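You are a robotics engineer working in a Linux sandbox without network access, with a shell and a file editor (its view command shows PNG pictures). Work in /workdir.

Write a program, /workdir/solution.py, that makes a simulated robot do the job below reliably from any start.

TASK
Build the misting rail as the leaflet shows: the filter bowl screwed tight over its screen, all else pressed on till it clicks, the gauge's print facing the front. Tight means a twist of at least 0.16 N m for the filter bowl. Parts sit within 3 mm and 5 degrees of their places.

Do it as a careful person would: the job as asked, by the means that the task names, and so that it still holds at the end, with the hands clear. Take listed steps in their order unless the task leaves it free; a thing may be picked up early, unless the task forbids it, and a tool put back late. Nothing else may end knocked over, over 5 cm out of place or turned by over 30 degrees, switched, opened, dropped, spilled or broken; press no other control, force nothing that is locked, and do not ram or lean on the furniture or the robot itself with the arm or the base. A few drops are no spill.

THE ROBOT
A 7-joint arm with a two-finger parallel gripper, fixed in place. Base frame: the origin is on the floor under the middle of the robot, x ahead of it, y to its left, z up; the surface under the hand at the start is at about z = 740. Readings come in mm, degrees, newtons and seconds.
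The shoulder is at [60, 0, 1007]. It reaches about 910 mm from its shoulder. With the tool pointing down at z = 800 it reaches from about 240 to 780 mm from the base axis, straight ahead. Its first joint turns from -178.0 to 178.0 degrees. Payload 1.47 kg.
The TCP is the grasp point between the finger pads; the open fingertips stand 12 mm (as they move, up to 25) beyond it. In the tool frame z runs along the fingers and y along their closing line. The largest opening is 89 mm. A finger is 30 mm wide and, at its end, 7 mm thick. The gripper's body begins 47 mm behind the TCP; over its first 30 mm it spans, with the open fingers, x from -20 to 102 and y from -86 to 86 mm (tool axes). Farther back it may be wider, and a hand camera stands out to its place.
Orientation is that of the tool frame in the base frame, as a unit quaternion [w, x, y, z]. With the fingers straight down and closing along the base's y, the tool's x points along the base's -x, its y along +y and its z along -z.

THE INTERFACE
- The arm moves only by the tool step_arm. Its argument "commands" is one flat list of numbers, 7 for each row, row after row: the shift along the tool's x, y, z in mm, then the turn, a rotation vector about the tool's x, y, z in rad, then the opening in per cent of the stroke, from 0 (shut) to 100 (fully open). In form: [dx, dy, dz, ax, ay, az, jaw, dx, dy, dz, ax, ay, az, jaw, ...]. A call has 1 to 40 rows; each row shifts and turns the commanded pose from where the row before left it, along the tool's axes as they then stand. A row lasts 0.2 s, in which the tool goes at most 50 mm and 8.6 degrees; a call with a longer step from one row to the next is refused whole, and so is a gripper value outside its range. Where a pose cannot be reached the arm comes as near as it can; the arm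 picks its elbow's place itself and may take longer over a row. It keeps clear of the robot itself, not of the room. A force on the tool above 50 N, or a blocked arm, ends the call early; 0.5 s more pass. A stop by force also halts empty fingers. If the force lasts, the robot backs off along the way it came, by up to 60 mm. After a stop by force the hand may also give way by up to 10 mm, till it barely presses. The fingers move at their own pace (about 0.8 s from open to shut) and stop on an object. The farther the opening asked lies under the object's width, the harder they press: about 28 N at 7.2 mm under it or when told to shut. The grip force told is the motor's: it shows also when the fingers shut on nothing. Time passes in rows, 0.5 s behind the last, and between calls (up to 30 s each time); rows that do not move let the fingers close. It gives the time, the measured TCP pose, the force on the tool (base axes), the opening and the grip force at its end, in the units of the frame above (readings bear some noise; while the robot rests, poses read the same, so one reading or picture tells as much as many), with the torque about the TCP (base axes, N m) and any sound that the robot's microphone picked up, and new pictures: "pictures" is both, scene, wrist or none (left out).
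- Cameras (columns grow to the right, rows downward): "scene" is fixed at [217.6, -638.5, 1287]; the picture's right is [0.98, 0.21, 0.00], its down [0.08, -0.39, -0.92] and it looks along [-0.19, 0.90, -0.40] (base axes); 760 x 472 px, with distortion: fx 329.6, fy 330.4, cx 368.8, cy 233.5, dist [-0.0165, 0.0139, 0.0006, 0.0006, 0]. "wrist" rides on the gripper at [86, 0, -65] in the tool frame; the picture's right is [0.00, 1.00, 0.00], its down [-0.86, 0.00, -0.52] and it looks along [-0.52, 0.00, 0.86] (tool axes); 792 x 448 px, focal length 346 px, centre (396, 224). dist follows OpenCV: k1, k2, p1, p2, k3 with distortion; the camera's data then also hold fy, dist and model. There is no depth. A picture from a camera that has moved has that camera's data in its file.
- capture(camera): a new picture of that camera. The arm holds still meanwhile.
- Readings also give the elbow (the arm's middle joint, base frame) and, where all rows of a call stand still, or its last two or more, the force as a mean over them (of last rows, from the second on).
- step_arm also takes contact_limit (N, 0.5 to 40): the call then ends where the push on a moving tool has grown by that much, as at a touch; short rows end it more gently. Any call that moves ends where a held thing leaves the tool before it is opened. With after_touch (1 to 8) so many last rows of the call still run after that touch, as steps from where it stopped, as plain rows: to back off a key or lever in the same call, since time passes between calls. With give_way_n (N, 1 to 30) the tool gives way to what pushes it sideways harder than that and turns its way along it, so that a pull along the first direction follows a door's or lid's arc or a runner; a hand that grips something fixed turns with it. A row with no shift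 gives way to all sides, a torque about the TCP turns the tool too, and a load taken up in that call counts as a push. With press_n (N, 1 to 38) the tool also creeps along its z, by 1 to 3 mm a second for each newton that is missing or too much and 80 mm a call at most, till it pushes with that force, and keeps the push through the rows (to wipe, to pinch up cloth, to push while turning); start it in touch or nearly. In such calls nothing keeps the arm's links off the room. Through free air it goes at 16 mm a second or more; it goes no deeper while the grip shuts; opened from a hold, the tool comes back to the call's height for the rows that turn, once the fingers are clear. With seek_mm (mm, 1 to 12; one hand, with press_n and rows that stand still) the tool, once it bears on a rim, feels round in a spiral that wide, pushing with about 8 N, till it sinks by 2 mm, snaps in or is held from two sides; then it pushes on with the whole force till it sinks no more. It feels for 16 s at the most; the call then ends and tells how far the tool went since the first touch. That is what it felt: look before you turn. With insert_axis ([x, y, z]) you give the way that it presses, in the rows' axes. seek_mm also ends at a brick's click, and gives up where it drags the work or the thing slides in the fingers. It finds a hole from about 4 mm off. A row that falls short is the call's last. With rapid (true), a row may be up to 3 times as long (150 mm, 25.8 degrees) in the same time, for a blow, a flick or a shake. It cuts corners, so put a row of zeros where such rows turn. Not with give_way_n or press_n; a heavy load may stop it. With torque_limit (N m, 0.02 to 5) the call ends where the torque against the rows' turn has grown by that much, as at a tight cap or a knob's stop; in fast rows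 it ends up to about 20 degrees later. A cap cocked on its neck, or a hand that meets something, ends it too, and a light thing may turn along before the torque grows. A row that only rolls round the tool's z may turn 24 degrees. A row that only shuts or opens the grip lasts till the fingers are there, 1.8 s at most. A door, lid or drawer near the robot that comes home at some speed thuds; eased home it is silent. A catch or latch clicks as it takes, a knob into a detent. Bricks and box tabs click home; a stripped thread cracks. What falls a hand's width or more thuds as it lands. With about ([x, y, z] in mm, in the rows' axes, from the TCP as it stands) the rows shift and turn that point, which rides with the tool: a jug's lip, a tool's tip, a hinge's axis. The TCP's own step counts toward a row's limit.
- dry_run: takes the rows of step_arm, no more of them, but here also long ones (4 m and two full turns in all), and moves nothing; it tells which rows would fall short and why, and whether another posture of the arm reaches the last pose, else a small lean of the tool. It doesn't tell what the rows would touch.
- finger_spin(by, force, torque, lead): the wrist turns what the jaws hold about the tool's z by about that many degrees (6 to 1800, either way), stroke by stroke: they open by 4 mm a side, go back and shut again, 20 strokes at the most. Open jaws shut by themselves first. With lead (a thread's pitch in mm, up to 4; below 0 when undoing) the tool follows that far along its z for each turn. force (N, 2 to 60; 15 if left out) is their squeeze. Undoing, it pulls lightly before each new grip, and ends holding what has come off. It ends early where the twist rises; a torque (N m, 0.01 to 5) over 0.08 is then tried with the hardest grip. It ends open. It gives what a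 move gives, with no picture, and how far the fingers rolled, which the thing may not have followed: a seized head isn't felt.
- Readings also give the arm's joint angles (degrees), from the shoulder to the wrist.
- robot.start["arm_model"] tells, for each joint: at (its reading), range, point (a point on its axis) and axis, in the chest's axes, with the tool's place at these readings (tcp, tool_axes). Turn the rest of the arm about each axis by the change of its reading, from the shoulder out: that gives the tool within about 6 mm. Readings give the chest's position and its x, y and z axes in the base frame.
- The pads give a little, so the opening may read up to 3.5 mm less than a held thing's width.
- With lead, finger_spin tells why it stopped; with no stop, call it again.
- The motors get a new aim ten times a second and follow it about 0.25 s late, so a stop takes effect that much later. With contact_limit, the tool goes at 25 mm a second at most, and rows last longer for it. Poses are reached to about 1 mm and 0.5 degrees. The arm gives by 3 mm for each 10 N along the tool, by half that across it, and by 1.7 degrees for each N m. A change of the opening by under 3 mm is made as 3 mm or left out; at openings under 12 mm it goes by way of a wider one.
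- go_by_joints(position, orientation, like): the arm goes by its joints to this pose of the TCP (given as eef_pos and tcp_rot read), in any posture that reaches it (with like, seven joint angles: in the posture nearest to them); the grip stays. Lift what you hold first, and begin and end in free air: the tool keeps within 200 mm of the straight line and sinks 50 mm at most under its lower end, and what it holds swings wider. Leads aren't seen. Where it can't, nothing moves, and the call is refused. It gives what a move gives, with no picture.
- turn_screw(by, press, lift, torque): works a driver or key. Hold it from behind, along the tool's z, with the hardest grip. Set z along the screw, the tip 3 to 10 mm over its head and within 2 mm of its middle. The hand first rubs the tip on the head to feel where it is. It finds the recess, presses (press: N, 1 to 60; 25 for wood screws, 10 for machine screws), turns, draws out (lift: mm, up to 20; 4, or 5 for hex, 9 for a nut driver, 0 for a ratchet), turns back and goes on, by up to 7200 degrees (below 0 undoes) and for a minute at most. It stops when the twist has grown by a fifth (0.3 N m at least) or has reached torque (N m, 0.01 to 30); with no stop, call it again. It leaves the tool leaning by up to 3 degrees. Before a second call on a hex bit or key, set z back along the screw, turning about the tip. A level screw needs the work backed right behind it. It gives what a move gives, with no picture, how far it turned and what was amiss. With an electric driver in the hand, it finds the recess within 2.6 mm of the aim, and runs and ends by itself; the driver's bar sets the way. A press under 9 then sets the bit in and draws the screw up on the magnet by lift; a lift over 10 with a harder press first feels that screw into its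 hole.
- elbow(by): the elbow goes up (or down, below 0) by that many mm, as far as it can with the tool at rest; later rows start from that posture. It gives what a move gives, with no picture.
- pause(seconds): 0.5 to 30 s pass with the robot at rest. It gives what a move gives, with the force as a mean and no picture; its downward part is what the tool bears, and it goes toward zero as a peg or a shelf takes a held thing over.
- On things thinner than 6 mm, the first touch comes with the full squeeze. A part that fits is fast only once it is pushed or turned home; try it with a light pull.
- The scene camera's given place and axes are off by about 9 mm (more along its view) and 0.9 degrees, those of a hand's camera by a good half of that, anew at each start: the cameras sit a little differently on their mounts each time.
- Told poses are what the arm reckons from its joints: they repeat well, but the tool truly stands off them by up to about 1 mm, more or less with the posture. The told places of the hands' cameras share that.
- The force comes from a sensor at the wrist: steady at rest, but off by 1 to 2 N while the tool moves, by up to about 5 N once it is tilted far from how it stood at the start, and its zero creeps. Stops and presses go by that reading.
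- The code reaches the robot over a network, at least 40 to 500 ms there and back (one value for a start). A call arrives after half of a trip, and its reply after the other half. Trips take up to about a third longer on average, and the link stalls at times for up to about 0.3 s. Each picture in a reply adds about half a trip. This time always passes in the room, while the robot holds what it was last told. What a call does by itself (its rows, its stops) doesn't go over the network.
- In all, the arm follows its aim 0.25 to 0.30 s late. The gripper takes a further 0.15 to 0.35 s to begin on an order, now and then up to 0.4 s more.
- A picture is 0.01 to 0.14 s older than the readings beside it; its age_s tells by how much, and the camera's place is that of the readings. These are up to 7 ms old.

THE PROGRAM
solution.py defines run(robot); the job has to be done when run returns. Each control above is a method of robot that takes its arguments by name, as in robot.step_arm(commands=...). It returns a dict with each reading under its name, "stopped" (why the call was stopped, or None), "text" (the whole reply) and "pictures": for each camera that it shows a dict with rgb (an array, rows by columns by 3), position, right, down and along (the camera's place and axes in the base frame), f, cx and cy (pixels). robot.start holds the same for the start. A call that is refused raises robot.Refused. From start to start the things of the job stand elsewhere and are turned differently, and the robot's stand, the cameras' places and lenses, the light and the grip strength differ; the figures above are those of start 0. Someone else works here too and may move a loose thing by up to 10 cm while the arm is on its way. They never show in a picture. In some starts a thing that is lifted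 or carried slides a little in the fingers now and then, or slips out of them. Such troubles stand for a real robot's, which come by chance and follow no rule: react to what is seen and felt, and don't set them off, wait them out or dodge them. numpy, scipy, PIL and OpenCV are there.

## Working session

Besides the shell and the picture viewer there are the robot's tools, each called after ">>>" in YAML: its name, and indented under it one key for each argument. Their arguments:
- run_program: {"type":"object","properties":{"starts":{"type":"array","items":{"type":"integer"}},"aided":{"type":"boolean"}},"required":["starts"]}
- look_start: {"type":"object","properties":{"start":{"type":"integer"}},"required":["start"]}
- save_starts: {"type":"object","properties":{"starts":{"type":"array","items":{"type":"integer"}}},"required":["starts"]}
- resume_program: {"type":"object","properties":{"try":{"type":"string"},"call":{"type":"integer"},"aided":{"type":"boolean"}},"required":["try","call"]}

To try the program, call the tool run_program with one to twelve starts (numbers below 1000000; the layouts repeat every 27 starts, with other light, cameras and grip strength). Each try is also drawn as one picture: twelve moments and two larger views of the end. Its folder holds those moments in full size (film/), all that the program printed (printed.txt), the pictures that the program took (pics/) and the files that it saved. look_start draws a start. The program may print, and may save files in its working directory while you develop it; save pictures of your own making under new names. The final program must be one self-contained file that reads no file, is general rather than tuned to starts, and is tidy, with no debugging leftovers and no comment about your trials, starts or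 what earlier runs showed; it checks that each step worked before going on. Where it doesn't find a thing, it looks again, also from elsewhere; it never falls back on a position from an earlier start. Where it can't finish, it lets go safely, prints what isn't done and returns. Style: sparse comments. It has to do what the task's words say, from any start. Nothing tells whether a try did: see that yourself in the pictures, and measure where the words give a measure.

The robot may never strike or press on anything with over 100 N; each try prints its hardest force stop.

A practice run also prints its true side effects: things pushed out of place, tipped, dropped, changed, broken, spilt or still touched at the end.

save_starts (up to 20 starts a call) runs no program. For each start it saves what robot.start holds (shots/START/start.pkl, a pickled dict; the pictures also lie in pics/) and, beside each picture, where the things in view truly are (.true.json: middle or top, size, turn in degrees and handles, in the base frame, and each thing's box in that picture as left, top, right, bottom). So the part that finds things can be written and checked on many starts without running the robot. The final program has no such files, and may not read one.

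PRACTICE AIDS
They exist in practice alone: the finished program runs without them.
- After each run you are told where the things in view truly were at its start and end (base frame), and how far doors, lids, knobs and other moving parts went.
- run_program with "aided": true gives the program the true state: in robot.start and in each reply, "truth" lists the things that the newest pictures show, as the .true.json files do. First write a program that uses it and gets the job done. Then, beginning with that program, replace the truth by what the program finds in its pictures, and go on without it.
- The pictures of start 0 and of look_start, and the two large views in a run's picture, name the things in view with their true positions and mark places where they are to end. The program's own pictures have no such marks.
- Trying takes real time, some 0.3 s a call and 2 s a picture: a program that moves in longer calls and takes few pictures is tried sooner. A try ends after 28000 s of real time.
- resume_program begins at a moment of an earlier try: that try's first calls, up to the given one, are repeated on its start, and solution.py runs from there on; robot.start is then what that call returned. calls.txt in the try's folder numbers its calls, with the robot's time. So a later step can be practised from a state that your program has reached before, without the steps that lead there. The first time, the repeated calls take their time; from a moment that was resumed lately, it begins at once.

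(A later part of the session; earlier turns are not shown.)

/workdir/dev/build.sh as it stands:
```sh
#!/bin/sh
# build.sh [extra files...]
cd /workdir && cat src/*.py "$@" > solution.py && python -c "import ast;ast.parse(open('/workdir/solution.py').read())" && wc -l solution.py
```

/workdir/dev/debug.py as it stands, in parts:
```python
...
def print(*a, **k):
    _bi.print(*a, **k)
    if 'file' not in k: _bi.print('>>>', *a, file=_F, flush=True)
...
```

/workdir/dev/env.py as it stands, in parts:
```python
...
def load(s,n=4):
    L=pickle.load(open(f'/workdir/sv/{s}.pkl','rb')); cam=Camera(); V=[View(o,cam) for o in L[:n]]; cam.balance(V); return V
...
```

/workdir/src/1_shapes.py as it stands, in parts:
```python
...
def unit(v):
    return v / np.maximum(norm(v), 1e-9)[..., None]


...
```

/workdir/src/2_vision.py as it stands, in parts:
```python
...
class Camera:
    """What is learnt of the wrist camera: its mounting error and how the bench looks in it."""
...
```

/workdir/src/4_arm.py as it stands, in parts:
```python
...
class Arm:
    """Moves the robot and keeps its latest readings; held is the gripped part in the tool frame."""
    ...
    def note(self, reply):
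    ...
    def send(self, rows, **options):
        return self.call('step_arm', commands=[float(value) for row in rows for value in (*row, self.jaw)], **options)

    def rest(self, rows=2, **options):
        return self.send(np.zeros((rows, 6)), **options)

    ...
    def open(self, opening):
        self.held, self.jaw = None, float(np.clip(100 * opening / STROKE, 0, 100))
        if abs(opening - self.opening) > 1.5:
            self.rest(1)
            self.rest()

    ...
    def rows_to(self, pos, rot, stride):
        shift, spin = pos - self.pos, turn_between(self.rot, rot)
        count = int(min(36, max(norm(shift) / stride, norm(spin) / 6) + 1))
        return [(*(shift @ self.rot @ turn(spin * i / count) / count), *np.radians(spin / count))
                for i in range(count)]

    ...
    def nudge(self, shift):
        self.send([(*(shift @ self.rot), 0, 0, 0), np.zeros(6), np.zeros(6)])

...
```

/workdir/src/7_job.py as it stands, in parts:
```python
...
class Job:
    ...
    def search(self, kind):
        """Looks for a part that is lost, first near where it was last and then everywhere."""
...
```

```bash
cd /workdir && sed -n '/^\[2[6-9][0-9]\]/,/^\[47[0-9]\]/p' runs/031_start104/log.txt | cut -c1-170 | head -80
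```

```text
[268]   shut 37.6
[275]   held #26 m0.57 dmid(tool) [-0.5  0.  -0.7] tip 0.0
[279]   held #27 m0.59 dmid(tool) [0.1 0.2 0.1] tip 0.0
[279] sight_support  -> ([ 0.2 -0.5  0. ] .)  
[290]   feel True left [ 0.  -0.3 11.8] F [2.1 0.2 0.1]
[302]   bear 5: moved [ 0.  -0.1  0. ] F [0.  0.6 4.9] 12s
[307]   bear 0: moved [0.  0.  2.2] F [ 0.8  0.4 -1.1] 5s
[316] caught  -> False z 783.9 
[328]   feel True left [ 0.4 -0.1 13.9] F [-0.3 -0.2  0.4]
[330]   bear 5: moved [ 0.3 -0.1  0. ] F [-1.4 -0.4  4.2] 2s
[332]   bear 0: moved [-1.4 -0.3 -0.1] F [0.  0.1 0.6] 2s
[338] caught  -> False z 784.4 
[350]   feel True left [-0.4  0.5 14.6] F [-0.3 -0.2  0.5]
[352]   bear 5: moved [0.4 0.1 0. ] F [-1.6 -0.3  4.7] 2s
[353]   bear 0: moved [-1.2 -0.6  0.8] F [0.  0.1 0.1] 2s
[359] caught  -> False z 785.5 
[370]   feel True left [-0.3 -0.1 13.8] F [-0.  -0.2  0.6]
[371]   bear 5: moved [ 0.4  0.1 -0.1] F [-1.3 -0.4  4.6] 2s
[373]   bear 0: moved [-0.7 -0.7  0.9] F [0.1 0.1 0.2] 2s
[385] caught  -> False z 784.1 
[397]   feel True left [ 1.2  7.4 28.7] F [  0.1   2.6 -12.3]
[410]   bear 5: moved [  0.9   3.7 -14.3] F [-1.4  0.5  5.3] 13s
[413]   bear 0: moved [-0.2 -0.4  1.6] F [-0.1 -0.2  0.9] 3s
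[419] caught  -> False z 787.8 
[430]   feel True left [-1.6  2.7 43.5] F [  0.2   1.8 -12.8]
[447]   bear 5: moved [  1.9   6.6 -26.1] F [-0.1  0.5  4.3] 17s
[450]   bear 0.5: moved [-0.4 -0.1  0.1] F [ 0.6 -0.1  0.7] 3s
[502]   spin {'force': 15, 'by': 700, 'torque': 0.22, 'lead': 2.0} z 822.8 -> 820.8 clock: 502.2 | eef_pos: [666.7, 192.8, 820.8] | tcp_rot: [0.006, 0.832, -0.555, 0.001]
[540]    ! None the twist at the wrist rose to the torque asked for
[540]   spin {'force': 15, 'by': 700, 'torque': 0.22, 'lead': 2.0} z 820.8 -> 820.4 clock: 540.4 | eef_pos: [666.4, 192.6, 820.4] | tcp_rot: [0.007, 0.988, -0.156, 0.001]
[546] screw_tight  -> True 820.0 
[546] plan (valve wheel@[676.9 447.2 740. ] valve wheel@[668.1 131.1 776. ] ()) -> (hold(15,w32,c1.5) . . None)  
[556] sight  -> (0.59 valve wheel@[679.3 449.2 740. ]) #28 
[569]   shut 32.7
[577]   held #29 m0.49 dmid(tool) [-0.3 -0.7 -0.3] tip 0.0
[580]   held #30 m0.50 dmid(tool) [0.1 0.4 0.1] tip 0.0
[580] sight_support  -> ([0.4 6.5 0. ] .)  
[590]   feel True left [-0.4  0.3  7.6] F [-0.2  0.1  0.9]
[591]   bear 5: moved [ 0.2  0.  -0.2] F [-2.1 -0.3  4.8] 2s
[591]   press from depth allowance 6.0
[595]    ! snap None
[595]   bear 30: moved [-0.6  0.3 -1. ] F [-4.7 -0.8 11.9] 3s
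[601]   LANDED valve wheel lean 15 err x 0.1 y 0.0 z 0.3
[601]   bear 0.5: moved [0. 0. 0.] F [ 0.8 -0.2  0.6] 0s
[618]   dial -126.5 (was 0.0)
[618] plan (pressure gauge@[429.  419.1 740. ] pressure gauge@[670.8  76.2 776. ] ()) -> (hold(0,w40,c0.8) . . None)  
[626] sight  -> (0.74 pressure gauge@[428.5 418.8 740. ]) #33 
[638]   shut 39.9
[647]   held #34 m0.55 dmid(tool) [-0.2  0.2 -0.3] tip 0.0
[650]   held #35 m0.56 dmid(tool) [ 0.1 -0.   0.1] tip 0.0
[650] sight_support  -> ([0.2 7.2 0. ] .)  
[650]   dial -86.6 (was -87.1)
[660]   feel True left [ 0.4 -0.5  7.4] F [-0.2 -0.1  0.5]
[661]   bear 5: moved [-0.1  0.1 -0.1] F [-0.9 -0.8  4.5] 2s
[661]   press from depth allowance 6.0
[667]    ! snap None
[667]   bear 30: moved [-0.3 -0.3 -1.8] F [-3.1 -0.6 17.9] 6s
[672]   LANDED pressure gauge lean 0 err x 0.9 y 0.6 z -0.6
[672]   bear 0.5: moved [0. 0. 0.] F [2.4 0.5 1.4] 0s
[678] plan (short riser@[490.9  39.9 755. ] short riser@[675.4 -15.7 776. ] ()) -> (hold(0,w16,c1.9) . . None)  
[688] sight  -> (0.57 short riser@[491.2  41.9 755. ]) #36 
[700]   shut 15.6
[706]   held #37 m0.54 dmid(tool) [-0.3  0.2 -0.3] tip -0.0
[710]   held #38 m0.53 dmid(tool) [0.1 0.2 0.1] tip -0.0
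[710] sight_support  -> ([-0.8  7.1  0. ] .)  
[720]   feel True left [-0.3  0.2  7.9] F [0.1 0.3 0.4]
[721]   bear 5: moved [ 0.2  0.4 -0.8] F [-0.4  0.4  4. ] 2s
[721]   press from depth allowance 6.0
[727]    ! snap None
[727]   bear 30: moved [ 0.5 -0.4 -1.3] F [-2.4 -0.  16.4] 6s
[733]   LANDED short riser lean 0 err x 0.8 y -0.1 z -0.6
[733]   bear 0.5: moved [0. 0. 0.] F [0.8 0.3 0.4] 0s
[739] plan (short riser@[478.6  82.6 755. ] short riser@[677.5 -57.7 776. ] ()) -> (hold(-15,w16,c1.9) . . None)  
[745] sight  -> (0.63 short riser@[479.8  83.8 755. ]) #39 
[757]   shut 15.6
[766]   held #40 m0.64 dmid(tool) [-0.3  0.3 -0.3] tip 0.0
[770]   held #41 m0.65 dmid(tool) [-0.1 -0.1 -0.1] tip 0.0
[770] sight_support  -> ([-0.8  6.8  0. ] .)  
[780]   feel True left [0.2 0.  7.6] F [-0.1  0.3  1.2]
[784]   bear 5: moved [-0.3  0.2  0. ] F [ 0.7 -0.1  3.8] 3s
```

```bash
cd /workdir && cat > /tmp/t.py <<'EOF'
import glob,re,numpy as np
for d in sorted(glob.glob('/workdir/runs/0[23]*_start*')):
    try: L=open(d+'/log.txt').read().splitlines()
    except: continue
    k=[i for i,l in enumerate(L) if '  spin ' in l]
    if not k: continue
    j=max(i for i in range(k[0]) if 'sight_support' in L[i] or 'support' in L[i]) if any('support' in l for l in L[:k[0]]) else None
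    if j is None: continue
    out=[]; h=None
    for l in L[j:k[0]]:
        m=re.search(r'feel \w+ left \[(.*?)\]',l)
        if m: h=float(m[1].split()[2])-6
        m=re.search(r'bear 5: moved \[(.*?)\] F \[(.*?)\]',l)
        if m and h is not None: out.append(f"{h+float(m[1].split()[2]):.1f}")
        m=re.search(r'caught  -> (\w+)',l)
        if m: out.append(m[1][0])
    z=[re.search(r'z ([\d.]+) -> ([\d.]+)',L[i]).groups() for i in k]
    tr=[l for l in L[j-6:j] if 'TRUTH' in l][-1:]
    print(d[-11:],' '.join(out),'| sunk %.1f'%(float(z[0][0])-float(z[-1][1])),len(z),re.search(r'd\(tool\).*dz \S+',tr[0])[0] if tr else '')
EOF
python /tmp/t.py
```

```text
021_start21 2.1 | sunk 4.2 2 
/021_start3 2.3 | sunk 3.8 2 
022_start35 3.0 | sunk 3.6 2 d(tool) [-0.9 -0.5 -0.9] dz 0.9
023_start21 6.2 T T | sunk 4.1 2 d(tool) [ 0.4  0.9 -0. ] dz 0.0
023_start35 6.0 T T | sunk 4.6 2 d(tool) [ 1.  -0.8 -1. ] dz 1.0
/025_start0 5.7 T | sunk 5.3 2 d(tool) [-0.6  0.1  0.7] dz -0.7
/025_start2 4.8 T | sunk 5.4 2 d(tool) [-1.4  0.9 -0.5] dz 0.4
/025_start4 6.2 T | sunk 6.2 2 d(tool) [-0.8 -1.   0.2] dz -0.2
/025_start5 5.6 T | sunk 4.1 2 d(tool) [ 0.9 -0.1  0.2] dz -0.2
/025_start6 5.8 T | sunk 5.9 2 d(tool) [-1.   0.   0.4] dz -0.4
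/026_start0 4.9 T | sunk 3.2 2 d(tool) [-0.2  0.1 -0. ] dz 0.0
/026_start1 6.5 T | sunk 2.6 2 d(tool) [-0.7 -1.1  0.2] dz -0.2
026_start10 6.6 T | sunk 4.0 2 d(tool) [-0.4 -0.8  0.7] dz -0.7
/026_start7 5.9 T | sunk 9.4 2 d(tool) [-0.9  1.3  0.7] dz -0.7
/026_start8 5.5 T | sunk 5.6 2 d(tool) [ 0.7  0.2 -0.5] dz 0.5
/026_start9 5.5 T | sunk 3.1 2 d(tool) [ 1.3 -0.8 -0.4] dz 0.4
027_start11 5.7 T | sunk 4.6 2 d(tool) [-0.6  0.8 -0.9] dz 0.9
027_start12 6.2 T | sunk 4.2 2 d(tool) [ 1.  -0.5 -0.3] dz 0.3
027_start13 5.2 T | sunk 3.9 2 d(tool) [ 0.4 -0.1  0.3] dz -0.3
027_start14 5.5 T | sunk 3.5 2 d(tool) [-1.2 -0.9  0.1] dz -0.1
027_start15 4.7 T | sunk 5.2 2 d(tool) [ 0.1 -1.1 -0.6] dz 0.6
027_start16 5.4 T | sunk 4.7 2 d(tool) [ 1.1  0.2 -0.4] dz 0.4
028_start17 5.0 T | sunk 4.7 2 d(tool) [ 0.2 -1.1  0. ] dz -0.0
028_start18 5.5 T | sunk 6.8 2 d(tool) [ 0.2 -0.3 -0.3] dz 0.3
028_start19 5.1 T | sunk 6.5 2 d(tool) [ 0.1 -0.2 -0.6] dz 0.6
028_start20 5.9 T | sunk 5.3 2 d(tool) [-0.3  0.9 -0.1] dz 0.1
028_start22 6.2 T | sunk 5.1 2 d(tool) [-1.7 -1.3  0.2] dz -0.2
028_start23 5.6 T | sunk 5.3 2 d(tool) [-1.  -0.  -0.1] dz 0.1
029_start19 5.1 T | sunk 6.0 2 d(tool) [-0.3 -0.3  0.5] dz -0.5
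029_start24 6.9 T | sunk 4.6 2 d(tool) [-0.3  0.6  0.5] dz -0.5
029_start25 6.0 T | sunk 4.2 2 d(tool) [-0.9  0.9  0.1] dz -0.1
029_start26 6.1 T | sunk 4.9 2 d(tool) [-1.5  0.1  0.6] dz -0.6
/029_start3 5.7 T | sunk 4.7 2 d(tool) [-0.9  0.1 -0.1] dz 0.1
029_start35 5.8 T | sunk 5.4 2 d(tool) [-0.9  1.  -0.2] dz 0.2
31_start100 6.1 T | sunk 6.3 2 
31_start101 5.8 T | sunk 4.9 2 
31_start102 5.2 T | sunk 3.7 2 
31_start103 5.9 T | sunk 4.2 2 
31_start104 5.8 F 7.9 F 8.6 F 7.7 F 8.4 F 11.4 | sunk 2.4 2 
31_start105 6.0 T | sunk 4.8 2 
/032_start0 6.1 T | sunk 3.7 2 d(tool) [-1.   0.3 -0.4] dz 0.4
032_start18 6.1 T | sunk 5.8 2 d(tool) [0.5 0.8 0.6] dz -0.6
/032_start4 5.8 T | sunk 8.4 2 d(tool) [-0.8 -1.  -0.8] dz 0.8
/032_start8 5.9 T | sunk 5.8 2 d(tool) [ 0.9  0.2 -0. ] dz 0.0
```

```bash
cd /workdir && for d in 031_start104 031_start100 026_start1 026_start7 032_start4 032_start0; do echo $d; grep '  spin ' runs/$d/log.txt | cut -c1-100; grep -i -A1 finger_spin runs/$d/calls.txt | cut -c1-250 | head -4; done; python - <<'EOF'
import pickle
L=pickle.load(open('/workdir/runs/031_start104/L.pkl','rb')); print(L[0].keys())
EOF
grep -n -B3 -A12 'spin' runs/031_start104/calls.txt | cut -c1-200 | head -50
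```

```text
031_start104
[502]   spin {'force': 15, 'by': 700, 'torque': 0.22, 'lead': 2.0} z 822.8 -> 820.8 clock: 502.2 | e
[540]   spin {'force': 15, 'by': 700, 'torque': 0.22, 'lead': 2.0} z 820.8 -> 820.4 clock: 540.4 | e
238 502.2 s finger_spin
239 540.4 s finger_spin
240 542.0 s step_arm
031_start100
[270]   spin {'force': 15, 'by': 700, 'torque': 0.22, 'lead': 2.0} z 822.1 -> 817.6 clock: 270.1 | e
[309]   spin {'force': 15, 'by': 700, 'torque': 0.22, 'lead': 2.0} z 817.6 -> 815.8 clock: 309.1 | e
135 270.1 s finger_spin
136 309.1 s finger_spin
137 310.4 s step_arm
026_start1
[435]   spin {'force': 15, 'by': 700, 'torque': 0.22, 'lead': 2.0} z 821.8 -> 819.2 clock: 435.4 | e
[473]   spin {'force': 15, 'by': 700, 'torque': 0.22, 'lead': 2.0} z 819.2 -> 819.2 clock: 472.6 | e
231 435.4 s finger_spin
232 472.6 s finger_spin
233 473.8 s step_arm
026_start7
[304]   spin {'force': 15, 'by': 700, 'torque': 0.22, 'lead': 2.0} z 820.6 -> 813.7 clock: 304.4 | e
[343]   spin {'force': 15, 'by': 700, 'torque': 0.22, 'lead': 2.0} z 813.7 -> 811.2 clock: 343.1 | e
151 304.4 s finger_spin
152 343.1 s finger_spin
153 344.3 s step_arm
032_start4
[244]   spin {'force': 15, 'by': 700, 'torque': 0.22, 'lead': 2.0} z 822.3 -> 816.2 clock: 243.7 | e
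[284]   spin {'force': 15, 'by': 700, 'torque': 0.22, 'lead': 2.0} z 816.2 -> 813.9 clock: 284.4 | e
99 243.7 s finger_spin
100 284.4 s finger_spin
101 285.8 s step_arm
032_start0
[325]   spin {'force': 15, 'by': 700, 'torque': 0.22, 'lead': 2.0} z 820.7 -> 817.7 clock: 324.6 | e
[363]   spin {'force': 15, 'by': 700, 'torque': 0.22, 'lead': 2.0} z 817.7 -> 817.0 clock: 363.3 | e
142 324.6 s finger_spin
143 363.3 s finger_spin
144 364.6 s step_arm
dict_keys(['stopped', 'clock', 'eef_pos', 'tcp_rot', 'ft_force', 'mean force', 'moment', 'gripper_width', 'grasp_force', 'joint angles', 'elbow', "joints allow a turn about the tool's z of", 'chest position', 'chest axes', 'pictures', 'dev'])
235-235 455.3 s step_arm
236-236 457.0 s step_arm
237-237 458.8 s step_arm
238:238 502.2 s finger_spin
239:239 540.4 s finger_spin
240-240 542.0 s step_arm
241-241 543.4 s step_arm
242-242 546.1 s step_arm
243-243 548.2 s step_arm
244-244 549.5 s step_arm
245-245 551.0 s go_by_joints
246-246 553.7 s go_by_joints
247-247 555.8 s step_arm
248-248 557.7 s step_arm
249-249 559.5 s step_arm
250-250 561.2 s step_arm
251-251 563.7 s step_arm
```

```bash
cd /workdir && python dev/lv.py 032_start0 f 40 41 44 45 46 47 && grep -n -e ' 63[0-9]\.' -e ' 64[0-9]\.' runs/032_start0/calls.txt; for s in 8 18; do echo == $s; awk '/TEST dropped/{f=1} f' runs/032_start$s/log.txt | grep -e plan -e '>>>' -e adopt -e 'sight ' -e refus -e ' ! [Nt]' -e set_down | cut -c1-175 | head -60; done
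```

```text
281:281 631.9 s step_arm
282:282 633.5 s step_arm
283:283 635.1 s step_arm
284:284 637.0 s step_arm
285:285 638.2 s step_arm
286:286 639.6 s step_arm
287:287 641.1 s step_arm
288:288 643.9 s step_arm
289:289 645.1 s step_arm
290:290 647.7 s step_arm
291:291 648.9 s step_arm
== 8
>>> Setback: TEST dropped the short riser.
[598] adopt  -> None [] 18s
[598] plan (short riser@[267.  364.3 755. ] short riser@[201.5 539.8 776. ] ()) -> (hold(-15,w16,c1.9) . . None)  
[625] sight  -> (0.65 short riser@[267.  364.3 755. ]) #42 
[668] plan (short riser@[315.  485.9 748.4]/[-1.0, 0.03, 0.0] short riser@[159.6 542.4 776. ] ()) -> None  2s
[668] plan_drag (short riser@[315.  485.9 748.4]/[-1.0, 0.03, 0.0]) -> (. ([285.2 481.2 779.5] .) [ -6.3 -35.5   0. ])  
[680] sight  -> (0.64 short riser@[314.4 482.5 748.4]/[-1.0, 0.05, 0.0]) #44 
>>> Setback: the short riser had to be dragged clear.
[721] adopt  -> None [] 13s
[721] plan (short riser@[314.3 477.  748.4]/[-1.0, 0.06, 0.0] short riser@[159.6 542.4 776. ] ()) -> None  2s
[721] plan_drag (short riser@[314.3 477.  748.4]/[-1.0, 0.06, 0.0]) -> (. ([279.5 486.8 780.3] .) [  6.3 -35.5   0. ])  
[746] sight  -> (0.32 short riser@[313.1 469.3 748.4]/[-1.0, 0.03, 0.0]) #48 
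>>> Setback: the short riser has moved.
[752] plan (short riser@[313.1 469.3 748.4]/[-1.0, 0.03, 0.0] short riser@[159.6 542.4 776. ] ()) -> None  2s
[752] plan_drag (short riser@[313.1 469.3 748.4]/[-1.0, 0.03, 0.0]) -> (. ([275.6 477.3 780.3] .) [ 18.  -31.2   0. ])  
[759] sight  -> (0.44 short riser@[313.9 477.  748.4]/[-1.0, 0.05, 0.0]) #49 
>>> Setback: the short riser has moved.
[766] plan (short riser@[313.9 477.  748.4]/[-1.0, 0.05, 0.0] short riser@[159.6 542.4 776. ] ()) -> None  2s
[766] plan_drag (short riser@[313.9 477.  748.4]/[-1.0, 0.05, 0.0]) -> (. ([279.  486.7 780.3] .) [  6.3 -35.5   0. ])  
[772] sight  -> (0.46 short riser@[314.1 476.8 748.4]/[-1.0, 0.06, 0.0]) #50 
>>> Setback: the short riser had to be dragged clear.
[813] adopt  -> None [] 10s
[813] plan (short riser@[315.9 456.9 748.4]/[-1.0, 0.06, 0.0] short riser@[159.6 542.4 776. ] ()) -> (hold(-45,w16,c3.3) . . None)  
[832] sight  -> (0.46 short riser@[315.3 457.2 748.4]/[-1.0, 0.07, 0.0]) #54 
>>> Setback: TEST dropped the short riser.
[874] adopt  -> None [] 13s
[874] plan (short riser@[ 56.9 294.2 748.4]/[1.0, -0.06, 0.0] short riser@[159.6 542.4 776. ] ()) -> (hold(60,w16,c3.2) . . None)  
[897] sight  -> (0.27 short riser@[ 31.1 290.8 748.4]/[1.0, -0.04, 0.0]) #58 
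>>> Setback: the short riser is not where it was seen.
[920] adopt  -> None [] 13s
[920] plan (short riser@[308.  432.1 748.4]/[-0.97, 0.26, 0.0] short riser@[159.6 542.4 776. ] ()) -> (hold(60,w16,c3.2) . . None)  
[945] sight  -> (0.63 short riser@[307.2 432.2 748.4]/[-0.97, 0.25, 0.0]) #62 
[969]    ! None the arm was blocked (arm near the robot's body); the commanded pose is now the measured one
>>> Setback: the arm was blocked (arm near the robot's body); the commanded pose is now the measured one.
[980]   refusal go_by_joints it found no way there; nothing moved [ 84.9  23.3  10.5 106.6 -27.5  38.4  66.4] [ 66.3   2.6  27.  143.7 -11.6 -26.3   6.1]
[1012] set_down  -> None short riser@[-11.7 588.4 740. ] 
>>> Not fitted: short riser, long riser, long riser, orange nozzle, orange nozzle, blue nozzle, blue nozzle
== 18
>>> Setback: TEST dropped the short riser.
[610] adopt  -> None [] 13s
[610] plan (short riser@[424.  165.7 755. ] short riser@[628.  179.4 776. ] ()) -> (hold(-15,w16,c1.9) . . None)  
[633] sight  -> (0.65 short riser@[423.7 166.9 755. ]) #39 
[679] plan (short riser@[457.2 167.1 748.4]/[-0.03, 1.0, 0.0] short riser@[631.5 137.5 776. ] ()) -> None  2s
[679] plan_drag (short riser@[457.2 167.1 748.4]/[-0.03, 1.0, 0.0]) -> (. ([461.4 198.7 779.5] .) [ 33.8 -12.3   0. ])  
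[690] sight  -> (0.64 short riser@[457.4 168.1 748.4]/[-0.03, 1.0, 0.0]) #41 
>>> Setback: the short riser had to be dragged clear.
[733] adopt  -> None [] 12s
[733] plan (short riser@[461.9 166.2 748.4]/[-0.01, 1.0, 0.0] short riser@[631.5 137.5 776. ] ()) -> None  2s
[733] plan_drag (short riser@[461.9 166.2 748.4]/[-0.01, 1.0, 0.0]) -> (. ([464.4 193.6 779.5] .) [ 33.8 -12.3   0. ])  
[759] sight  -> (0.65 short riser@[463.3 166.9 748.4]/[-0.03, 1.0, 0.0]) #45 
>>> Setback: the short riser had to be dragged clear.
[800] adopt  -> None [] 10s
[800] plan (short riser@[469.6 165.2 748.4]/[-0.02, 1.0, 0.0] short riser@[631.5 137.5 776. ] ()) -> None  3s
[800] plan_drag (short riser@[469.6 165.2 748.4]/[-0.02, 1.0, 0.0]) -> (. ([471.8 192.6 779.5] .) [ 33.8 -12.3   0. ])  
[823] sight  -> (0.63 short riser@[469.1 165.5 748.4]/[-0.03, 1.0, 0.0]) #49 
>>> Setback: the short riser had to be dragged clear.
[866] adopt  -> None [] 10s
[866] plan (short riser@[473.2 164.2 748.4]/[-0.01, 1.0, 0.0] short riser@[631.5 137.5 776. ] ()) -> (hold(135,w16,c3.3) . . short riser@[503.7 324.3 748.4]/[-0.71, 0.71, 0.0]
[890] sight  -> (0.53 short riser@[473.7 163.8 748.4]/[-0.03, 1.0, 0.0]) #53 
>>> Setback: TEST dropped the short riser.
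[932] adopt  -> None [] 12s
[932] plan (short riser@[479.3 152.1 748.4]/[0.26, 0.97, 0.0] short riser@[631.5 137.5 776. ] ()) -> (hold(60,w16,c3.2) . . None)  
[956] sight  -> (0.62 short riser@[479.4 153.7 748.4]/[0.25, 0.97, 0.0]) #57 
[972]   refusal go_by_joints it found no way there; nothing moved [ 36.6  30.2  -2.5 101.7 -19.4  72.7 -31.5] [ -5.8  -8.8  14.8 159.  -12.1 -31.2   9.4]
[1047] plan (long riser@[418.3 253.8 755. ] long riser@[624.5 221.2 776. ] ()) -> (hold(0,w16,c1.9) . . None)  
[1056] sight  -> (0.72 long riser@[419.  255.5 755. ]) #61 
>>> Setback: TEST dropped the long riser.
[1098] adopt  -> None [] 9s
[1098] plan (long riser@[419.5 254.8 755. ] long riser@[624.5 221.2 776. ] ()) -> (hold(0,w16,c1.9) . . None)  
[1119] sight  -> (0.72 long riser@[419.3 255.3 755. ]) #65 
[1182] plan (long riser@[421.2 209.6 755. ] long riser@[391.  112.2 763.4]/[-0.06, 1.0, 0.0]) -> (hold(60,w16,c3.2) . . None)  
[1182] plan (long riser@[421.2 209.6 755. ] long riser@[391.  112.2 763.4]/[-0.06, 1.0, 0.0] ()) -> (hold(60,w16,c3.2) . . None)  
[1192] sight  -> (0.73 long riser@[421.5 209.  755. ]) #67 
>>> Setback: TEST dropped the long riser.
[1250] adopt  -> None [] 13s
[1250] plan (long riser@[390.5 110.9 750.7]/[-0.09, 1.0, -0.03] long riser@[635.   95.7 776. ] ()) -> None  2s
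[1250] plan_drag (long riser@[390.5 110.9 750.7]/[-0.09, 1.0, -0.03]) -> (. ([389.7 157.3 781. ] .) [-18.   31.2   0. ])  
[1277] sight  -> (0.69 long riser@[389.7 111.9 750.7]/[-0.09, 1.0, -0.03]) #71 
>>> Setback: the long riser had to be dragged clear.
[1319] adopt  -> None [] 10s
[1319] plan (long riser@[383.6 218.  748.4]/[0.04, -1.0, 0.0] long riser@[635.   95.7 776. ] ()) -> None  3s
[1319] plan_drag (long riser@[383.6 218.  748.4]/[0.04, -1.0, 0.0]) -> (. ([389.7 157.7 780.3] .) [-18.   31.2   0. ])  
[1342] sight  -> (0.53 long riser@[381.5 217.4 748.4]/[0.07, -1.0, 0.0]) #75 
>>> Setback: the long riser had to be dragged clear.
[1384] adopt  -> None [] 10s
[1384] plan (long riser@[385.4 217.5 748.4]/[0.0, -1.0, 0.0] long riser@[635.   95.7 776. ] ()) -> None  3s
[1384] plan_drag (long riser@[385.4 217.5 748.4]/[0.0, -1.0, 0.0]) -> (. ([389.5 157.1 780.3] .) [-18.   31.2   0. ])  
[1408] sight  -> (0.56 long riser@[389.2 112.6 748.4]/[-0.01, 1.0, 0.0]) #79 
>>> Setback: the long riser has moved.
[1415] plan (long riser@[389.2 112.6 748.4]/[-0.01, 1.0, 0.0] long riser@[635.   95.7 776. ] ()) -> None  3s
[1415] plan_drag (long riser@[389.2 112.6 748.4]/[-0.01, 1.0, 0.0]) -> (. ([393.  159.2 780.3] .) [-18.   31.2   0. ])  
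[1421] sight  -> (0.62 long riser@[388.7 112.  748.4]/[-0.07, 1.0, 0.0]) #80 
>>> Setback: the long riser had to be dragged clear.
[1465] adopt  -> None [] 13s
[1465] plan (long riser@[389.8 111.3 748.4]/[-0.08, 1.0, 0.02] long riser@[635.   95.7 776. ] ()) -> None  3s
[1465] plan_drag (long riser@[389.8 111.3 748.4]/[-0.08, 1.0, 0.02]) -> (. ([389.6 157.7 781.4] .) [-18.   31.2   0. ])  
[1492] sight  -> (0.69 long riser@[389.4 112.5 748.4]/[-0.08, 1.0, 0.02]) #84 
>>> Setback: the long riser had to be dragged clear.
```

View /workdir/pics/m.png

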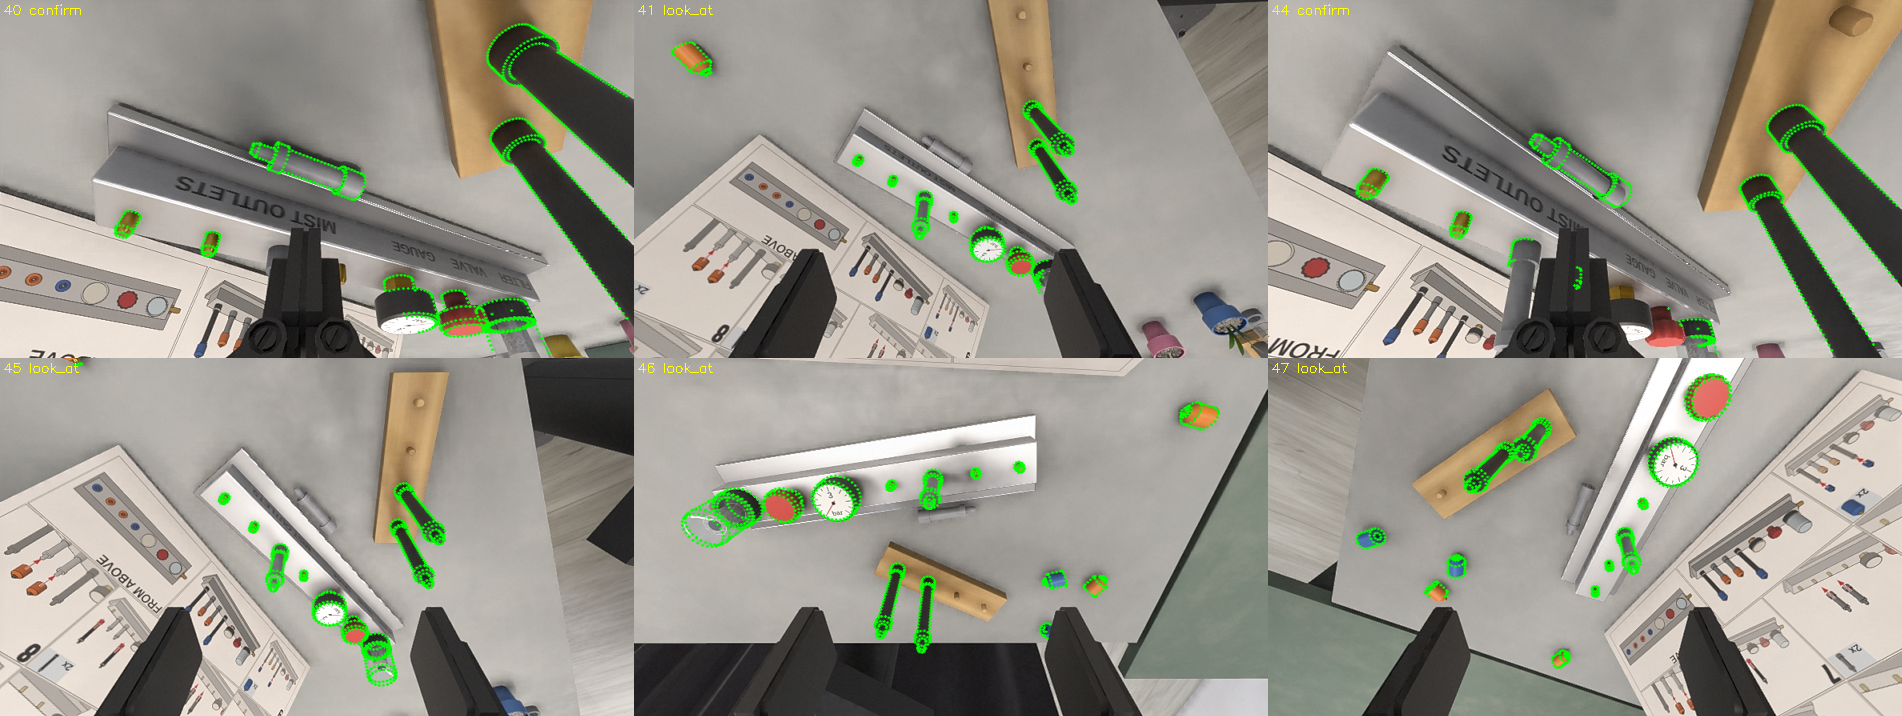

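```bash
cd /workdir && cat > dev/x4.py <<'EOF'


def run(robot):
    np.set_printoptions(precision=1, suppress=True)
    st = dict(robot.start); a = Arm.__new__(Arm); a.robot, a.camera, a.held, a.clicks, a.jaw = robot, Camera(), None, 0, 0.0
    a.note(st); way = unit(np.array([-6.3, -35.5, 0])); p0 = a.pos
    print(a.rot.round(2).tolist())
    for i in range(12):
        r = a.rest(pictures='wrist')
        t = [t for t in r['truth'] if t['name'] == 'short riser' and t['centre'][2] < 770]
        print(a.pos - p0, a.force, t and (t[0]['centre'], t[0]['yaw']))
        a.nudge(3 * way)
EOF
dev/build.sh dev/x4.py
```

```text
2034 solution.py
```

>>> resume_program:
  try: "032_start0"
  call: 287
  aided: true

```text
start 0: the program ran to its end; ended at 675 s after 24 calls; force stops 0; side effects: none; picture: runs/033_start0/film.png
truly, at the start (base frame, mm): mist manifold middle [560.0, 332.0, 768.0], turned -37.0 degrees; filter screen middle [288.0, 344.0, 757.0], turned -18.0 degrees; filter bowl middle [469.0, 578.0, 759.0], turned 60.0 degrees; valve wheel middle [285.0, 566.0, 753.0], turned -153.0 degrees; pressure gauge middle [387.0, 263.0, 755.0], turned 53.0 degrees; long riser middle [489.0, 235.0, 808.0], turned -74.0 degrees; blue nozzle middle [619.0, 71.0, 750.0], turned 152.0 degrees; short riser middle [525.0, 108.0, 788.0], turned -74.0 degrees; orange nozzle middle [659.0, 23.0, 750.0], turned 17.0 degrees; short riser middle [513.0, 151.0, 788.0], turned -74.0 degrees; orange nozzle middle [837.0, 147.0, 750.0], turned 123.0 degrees; long riser middle [501.0, 193.0, 808.0], turned -74.0 degrees; blue nozzle middle [557.0, -14.0, 750.0], turned -85.0 degrees; blue seedling pot middle [154.0, 522.0, 787.0], turned 54.0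 degrees; pink seedling pot middle [214.0, 603.0, 787.0], turned 36.0 degrees; sight cap middle [55.0, 564.0, 765.0], turned -45.0 degrees
truly, at the end (base frame, mm): mist manifold middle [560.0, 331.0, 768.0], turned -36.0 degrees; filter screen middle [453.0, 409.0, 801.0], turned -24.0 degrees; filter bowl middle [454.0, 410.0, 804.0], turned -140.0 degrees; valve wheel middle [498.0, 377.0, 789.0], turned -150.0 degrees; pressure gauge middle [542.0, 345.0, 791.0], turned -37.0 degrees; long riser middle [489.0, 235.0, 808.0], turned -74.0 degrees; blue nozzle middle [619.0, 71.0, 750.0], turned 152.0 degrees; short riser middle [592.0, 248.0, 748.0], turned 53.0 degrees; orange nozzle middle [659.0, 23.0, 750.0], turned 17.0 degrees; orange nozzle middle [837.0, 147.0, 750.0], turned 123.0 degrees; long riser middle [501.0, 193.0, 808.0], turned -74.0 degrees; blue nozzle middle [557.0, -14.0, 750.0], turned -85.0 degrees; peg strip middle [507.0, 172.0, 753.0], turned -74.0 degrees; misting rail leaflet middle [732.0, 445.0, 873.0], turned -47.0 degrees
[[-0.16, -0.99, 0.05], [-0.95, 0.17, 0.25], [-0.26, -0.0, -0.97]]
[0. 0. 0.] [-0.1 -0.9  2.5] ([592.0, 248.0, 748.0], 53.0)
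[-1.  -1.8 -0.2] [-0.7  0.4  3.1] ([591.0, 247.0, 748.0], 49.0)
[-1.  -6.3 -1.7] [ 0.9 -0.8  1.5] ([592.0, 248.0, 748.0], 52.0)
[-2.2 -9.5 -2. ] [ 0.1 -0.4  0.3] ([592.0, 248.0, 748.0], 53.0)
[ -2.6 -11.7  -2. ] [ 0.3 -0.6 -0. ] ([592.0, 248.0, 748.0], 53.0)
[ -2.9 -14.9  -2.1] [ 0.4 -0.6 -0.1] ([592.0, 248.0, 748.0], 53.0)
[ -3.5 -18.1  -2.1] [ 0.3 -0.4 -0.2] ([592.0, 248.0, 748.0], 53.0)
[ -3.9 -21.3  -2.1] [ 0.7 -0.6  0. ] ([592.0, 248.0, 748.0], 53.0)
[ -4.3 -23.5  -2. ] [ 0.2 -1.   0.1] ([592.0, 248.0, 748.0], 53.0)
[ -4.9 -26.6  -2. ] [ 0.5 -0.8  0.3] ([592.0, 248.0, 748.0], 53.0)
[ -5.2 -29.9  -2.1] [ 0.1 -0.3  0.1] ([592.0, 248.0, 748.0], 53.0)
[ -5.7 -33.3  -2.3] [ 0.1 -0.5 -0.4] ([592.0, 248.0, 748.0], 53.0)
```

```bash
cd /workdir && cat > dev/x4.py <<'EOF'


def run(robot):
    np.set_printoptions(precision=1, suppress=True)
    st = dict(robot.start); a = Arm.__new__(Arm); a.robot, a.camera, a.held, a.clicks, a.jaw = robot, Camera(), None, 0, 0.0
    a.note(st); way = unit(np.array([-6.3, -35.5, 0])); p0 = a.pos
    for i in range(8):
        r = a.rest(pictures='wrist')
        t = [t for t in r['truth'] if t['name'] == 'short riser' and t['centre'][2] < 770]
        print(a.pos - p0, a.force, t and (t[0]['centre'], t[0]['yaw']))
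        r = a.send(a.rows_to(a.pos + 8 * way, a.rot, 1.4), press_n=5, give_way_n=10)
        if r['stopped']: print(r['stopped'])
EOF
dev/build.sh dev/x4.py
```

```text
2034 solution.py
```

>>> resume_program:
  try: "032_start0"
  call: 287
  aided: true

```text
start 0: the program ran to its end; ended at 668 s after 16 calls; force stops 0; side effects: none; picture: runs/034_start0/film.png
truly, at the start (base frame, mm): mist manifold middle [560.0, 332.0, 768.0], turned -37.0 degrees; filter screen middle [288.0, 344.0, 757.0], turned -18.0 degrees; filter bowl middle [469.0, 578.0, 759.0], turned 60.0 degrees; valve wheel middle [285.0, 566.0, 753.0], turned -153.0 degrees; pressure gauge middle [387.0, 263.0, 755.0], turned 53.0 degrees; long riser middle [489.0, 235.0, 808.0], turned -74.0 degrees; blue nozzle middle [619.0, 71.0, 750.0], turned 152.0 degrees; short riser middle [525.0, 108.0, 788.0], turned -74.0 degrees; orange nozzle middle [659.0, 23.0, 750.0], turned 17.0 degrees; short riser middle [513.0, 151.0, 788.0], turned -74.0 degrees; orange nozzle middle [837.0, 147.0, 750.0], turned 123.0 degrees; long riser middle [501.0, 193.0, 808.0], turned -74.0 degrees; blue nozzle middle [557.0, -14.0, 750.0], turned -85.0 degrees; blue seedling pot middle [154.0, 522.0, 787.0], turned 54.0 degrees; pink seedling pot middle [214.0, 603.0, 787.0], turned 36.0 degrees; sight cap middle [55.0, 564.0, 765.0], turned -45.0 degrees
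truly, at the end (base frame, mm): mist manifold middle [560.0, 331.0, 768.0], turned -36.0 degrees; filter screen middle [453.0, 409.0, 801.0], turned -24.0 degrees; filter bowl middle [454.0, 410.0, 804.0], turned -140.0 degrees; valve wheel middle [498.0, 377.0, 789.0], turned -150.0 degrees; pressure gauge middle [542.0, 345.0, 791.0], turned -37.0 degrees; long riser middle [489.0, 235.0, 808.0], turned -74.0 degrees; blue nozzle middle [619.0, 71.0, 750.0], turned 152.0 degrees; short riser middle [586.0, 232.0, 748.0], turned -125.0 degrees; orange nozzle middle [659.0, 23.0, 750.0], turned 17.0 degrees; orange nozzle middle [837.0, 147.0, 750.0], turned 123.0 degrees; long riser middle [501.0, 193.0, 808.0], turned -74.0 degrees; blue nozzle middle [557.0, -14.0, 750.0], turned -85.0 degrees; peg strip middle [507.0, 172.0, 753.0], turned -74.0 degrees; misting rail leaflet middle [732.0, 445.0, 873.0], turned -47.0 degrees
[0. 0. 0.] [-0.1 -0.9  2.5] ([592.0, 248.0, 748.0], 53.0)
[-1.5 -5.5 -0.8] [-2.4  0.4  5.3] ([591.0, 245.0, 748.0], -122.0)
[ -3.4 -13.2  -2.1] [-2.2  1.1  4.9] ([590.0, 242.0, 748.0], -125.0)
[ -5.  -21.8  -3.5] [-3.   1.   5.7] ([587.0, 239.0, 748.0], -126.0)
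[ -6.5 -30.3  -4.6] [-1.9  0.7  4.5] ([586.0, 236.0, 748.0], -126.0)
[ -6.9 -39.1  -6.5] [-1.9 -0.6  4.2] ([585.0, 232.0, 748.0], -126.0)
[ -8.1 -44.4 -11.5] [-2.2 -0.1  6. ] ([586.0, 232.0, 748.0], -125.0)
[ -8.  -49.6 -11.4] [0.2 3.1 5.9] ([586.0, 232.0, 748.0], -125.0)
```

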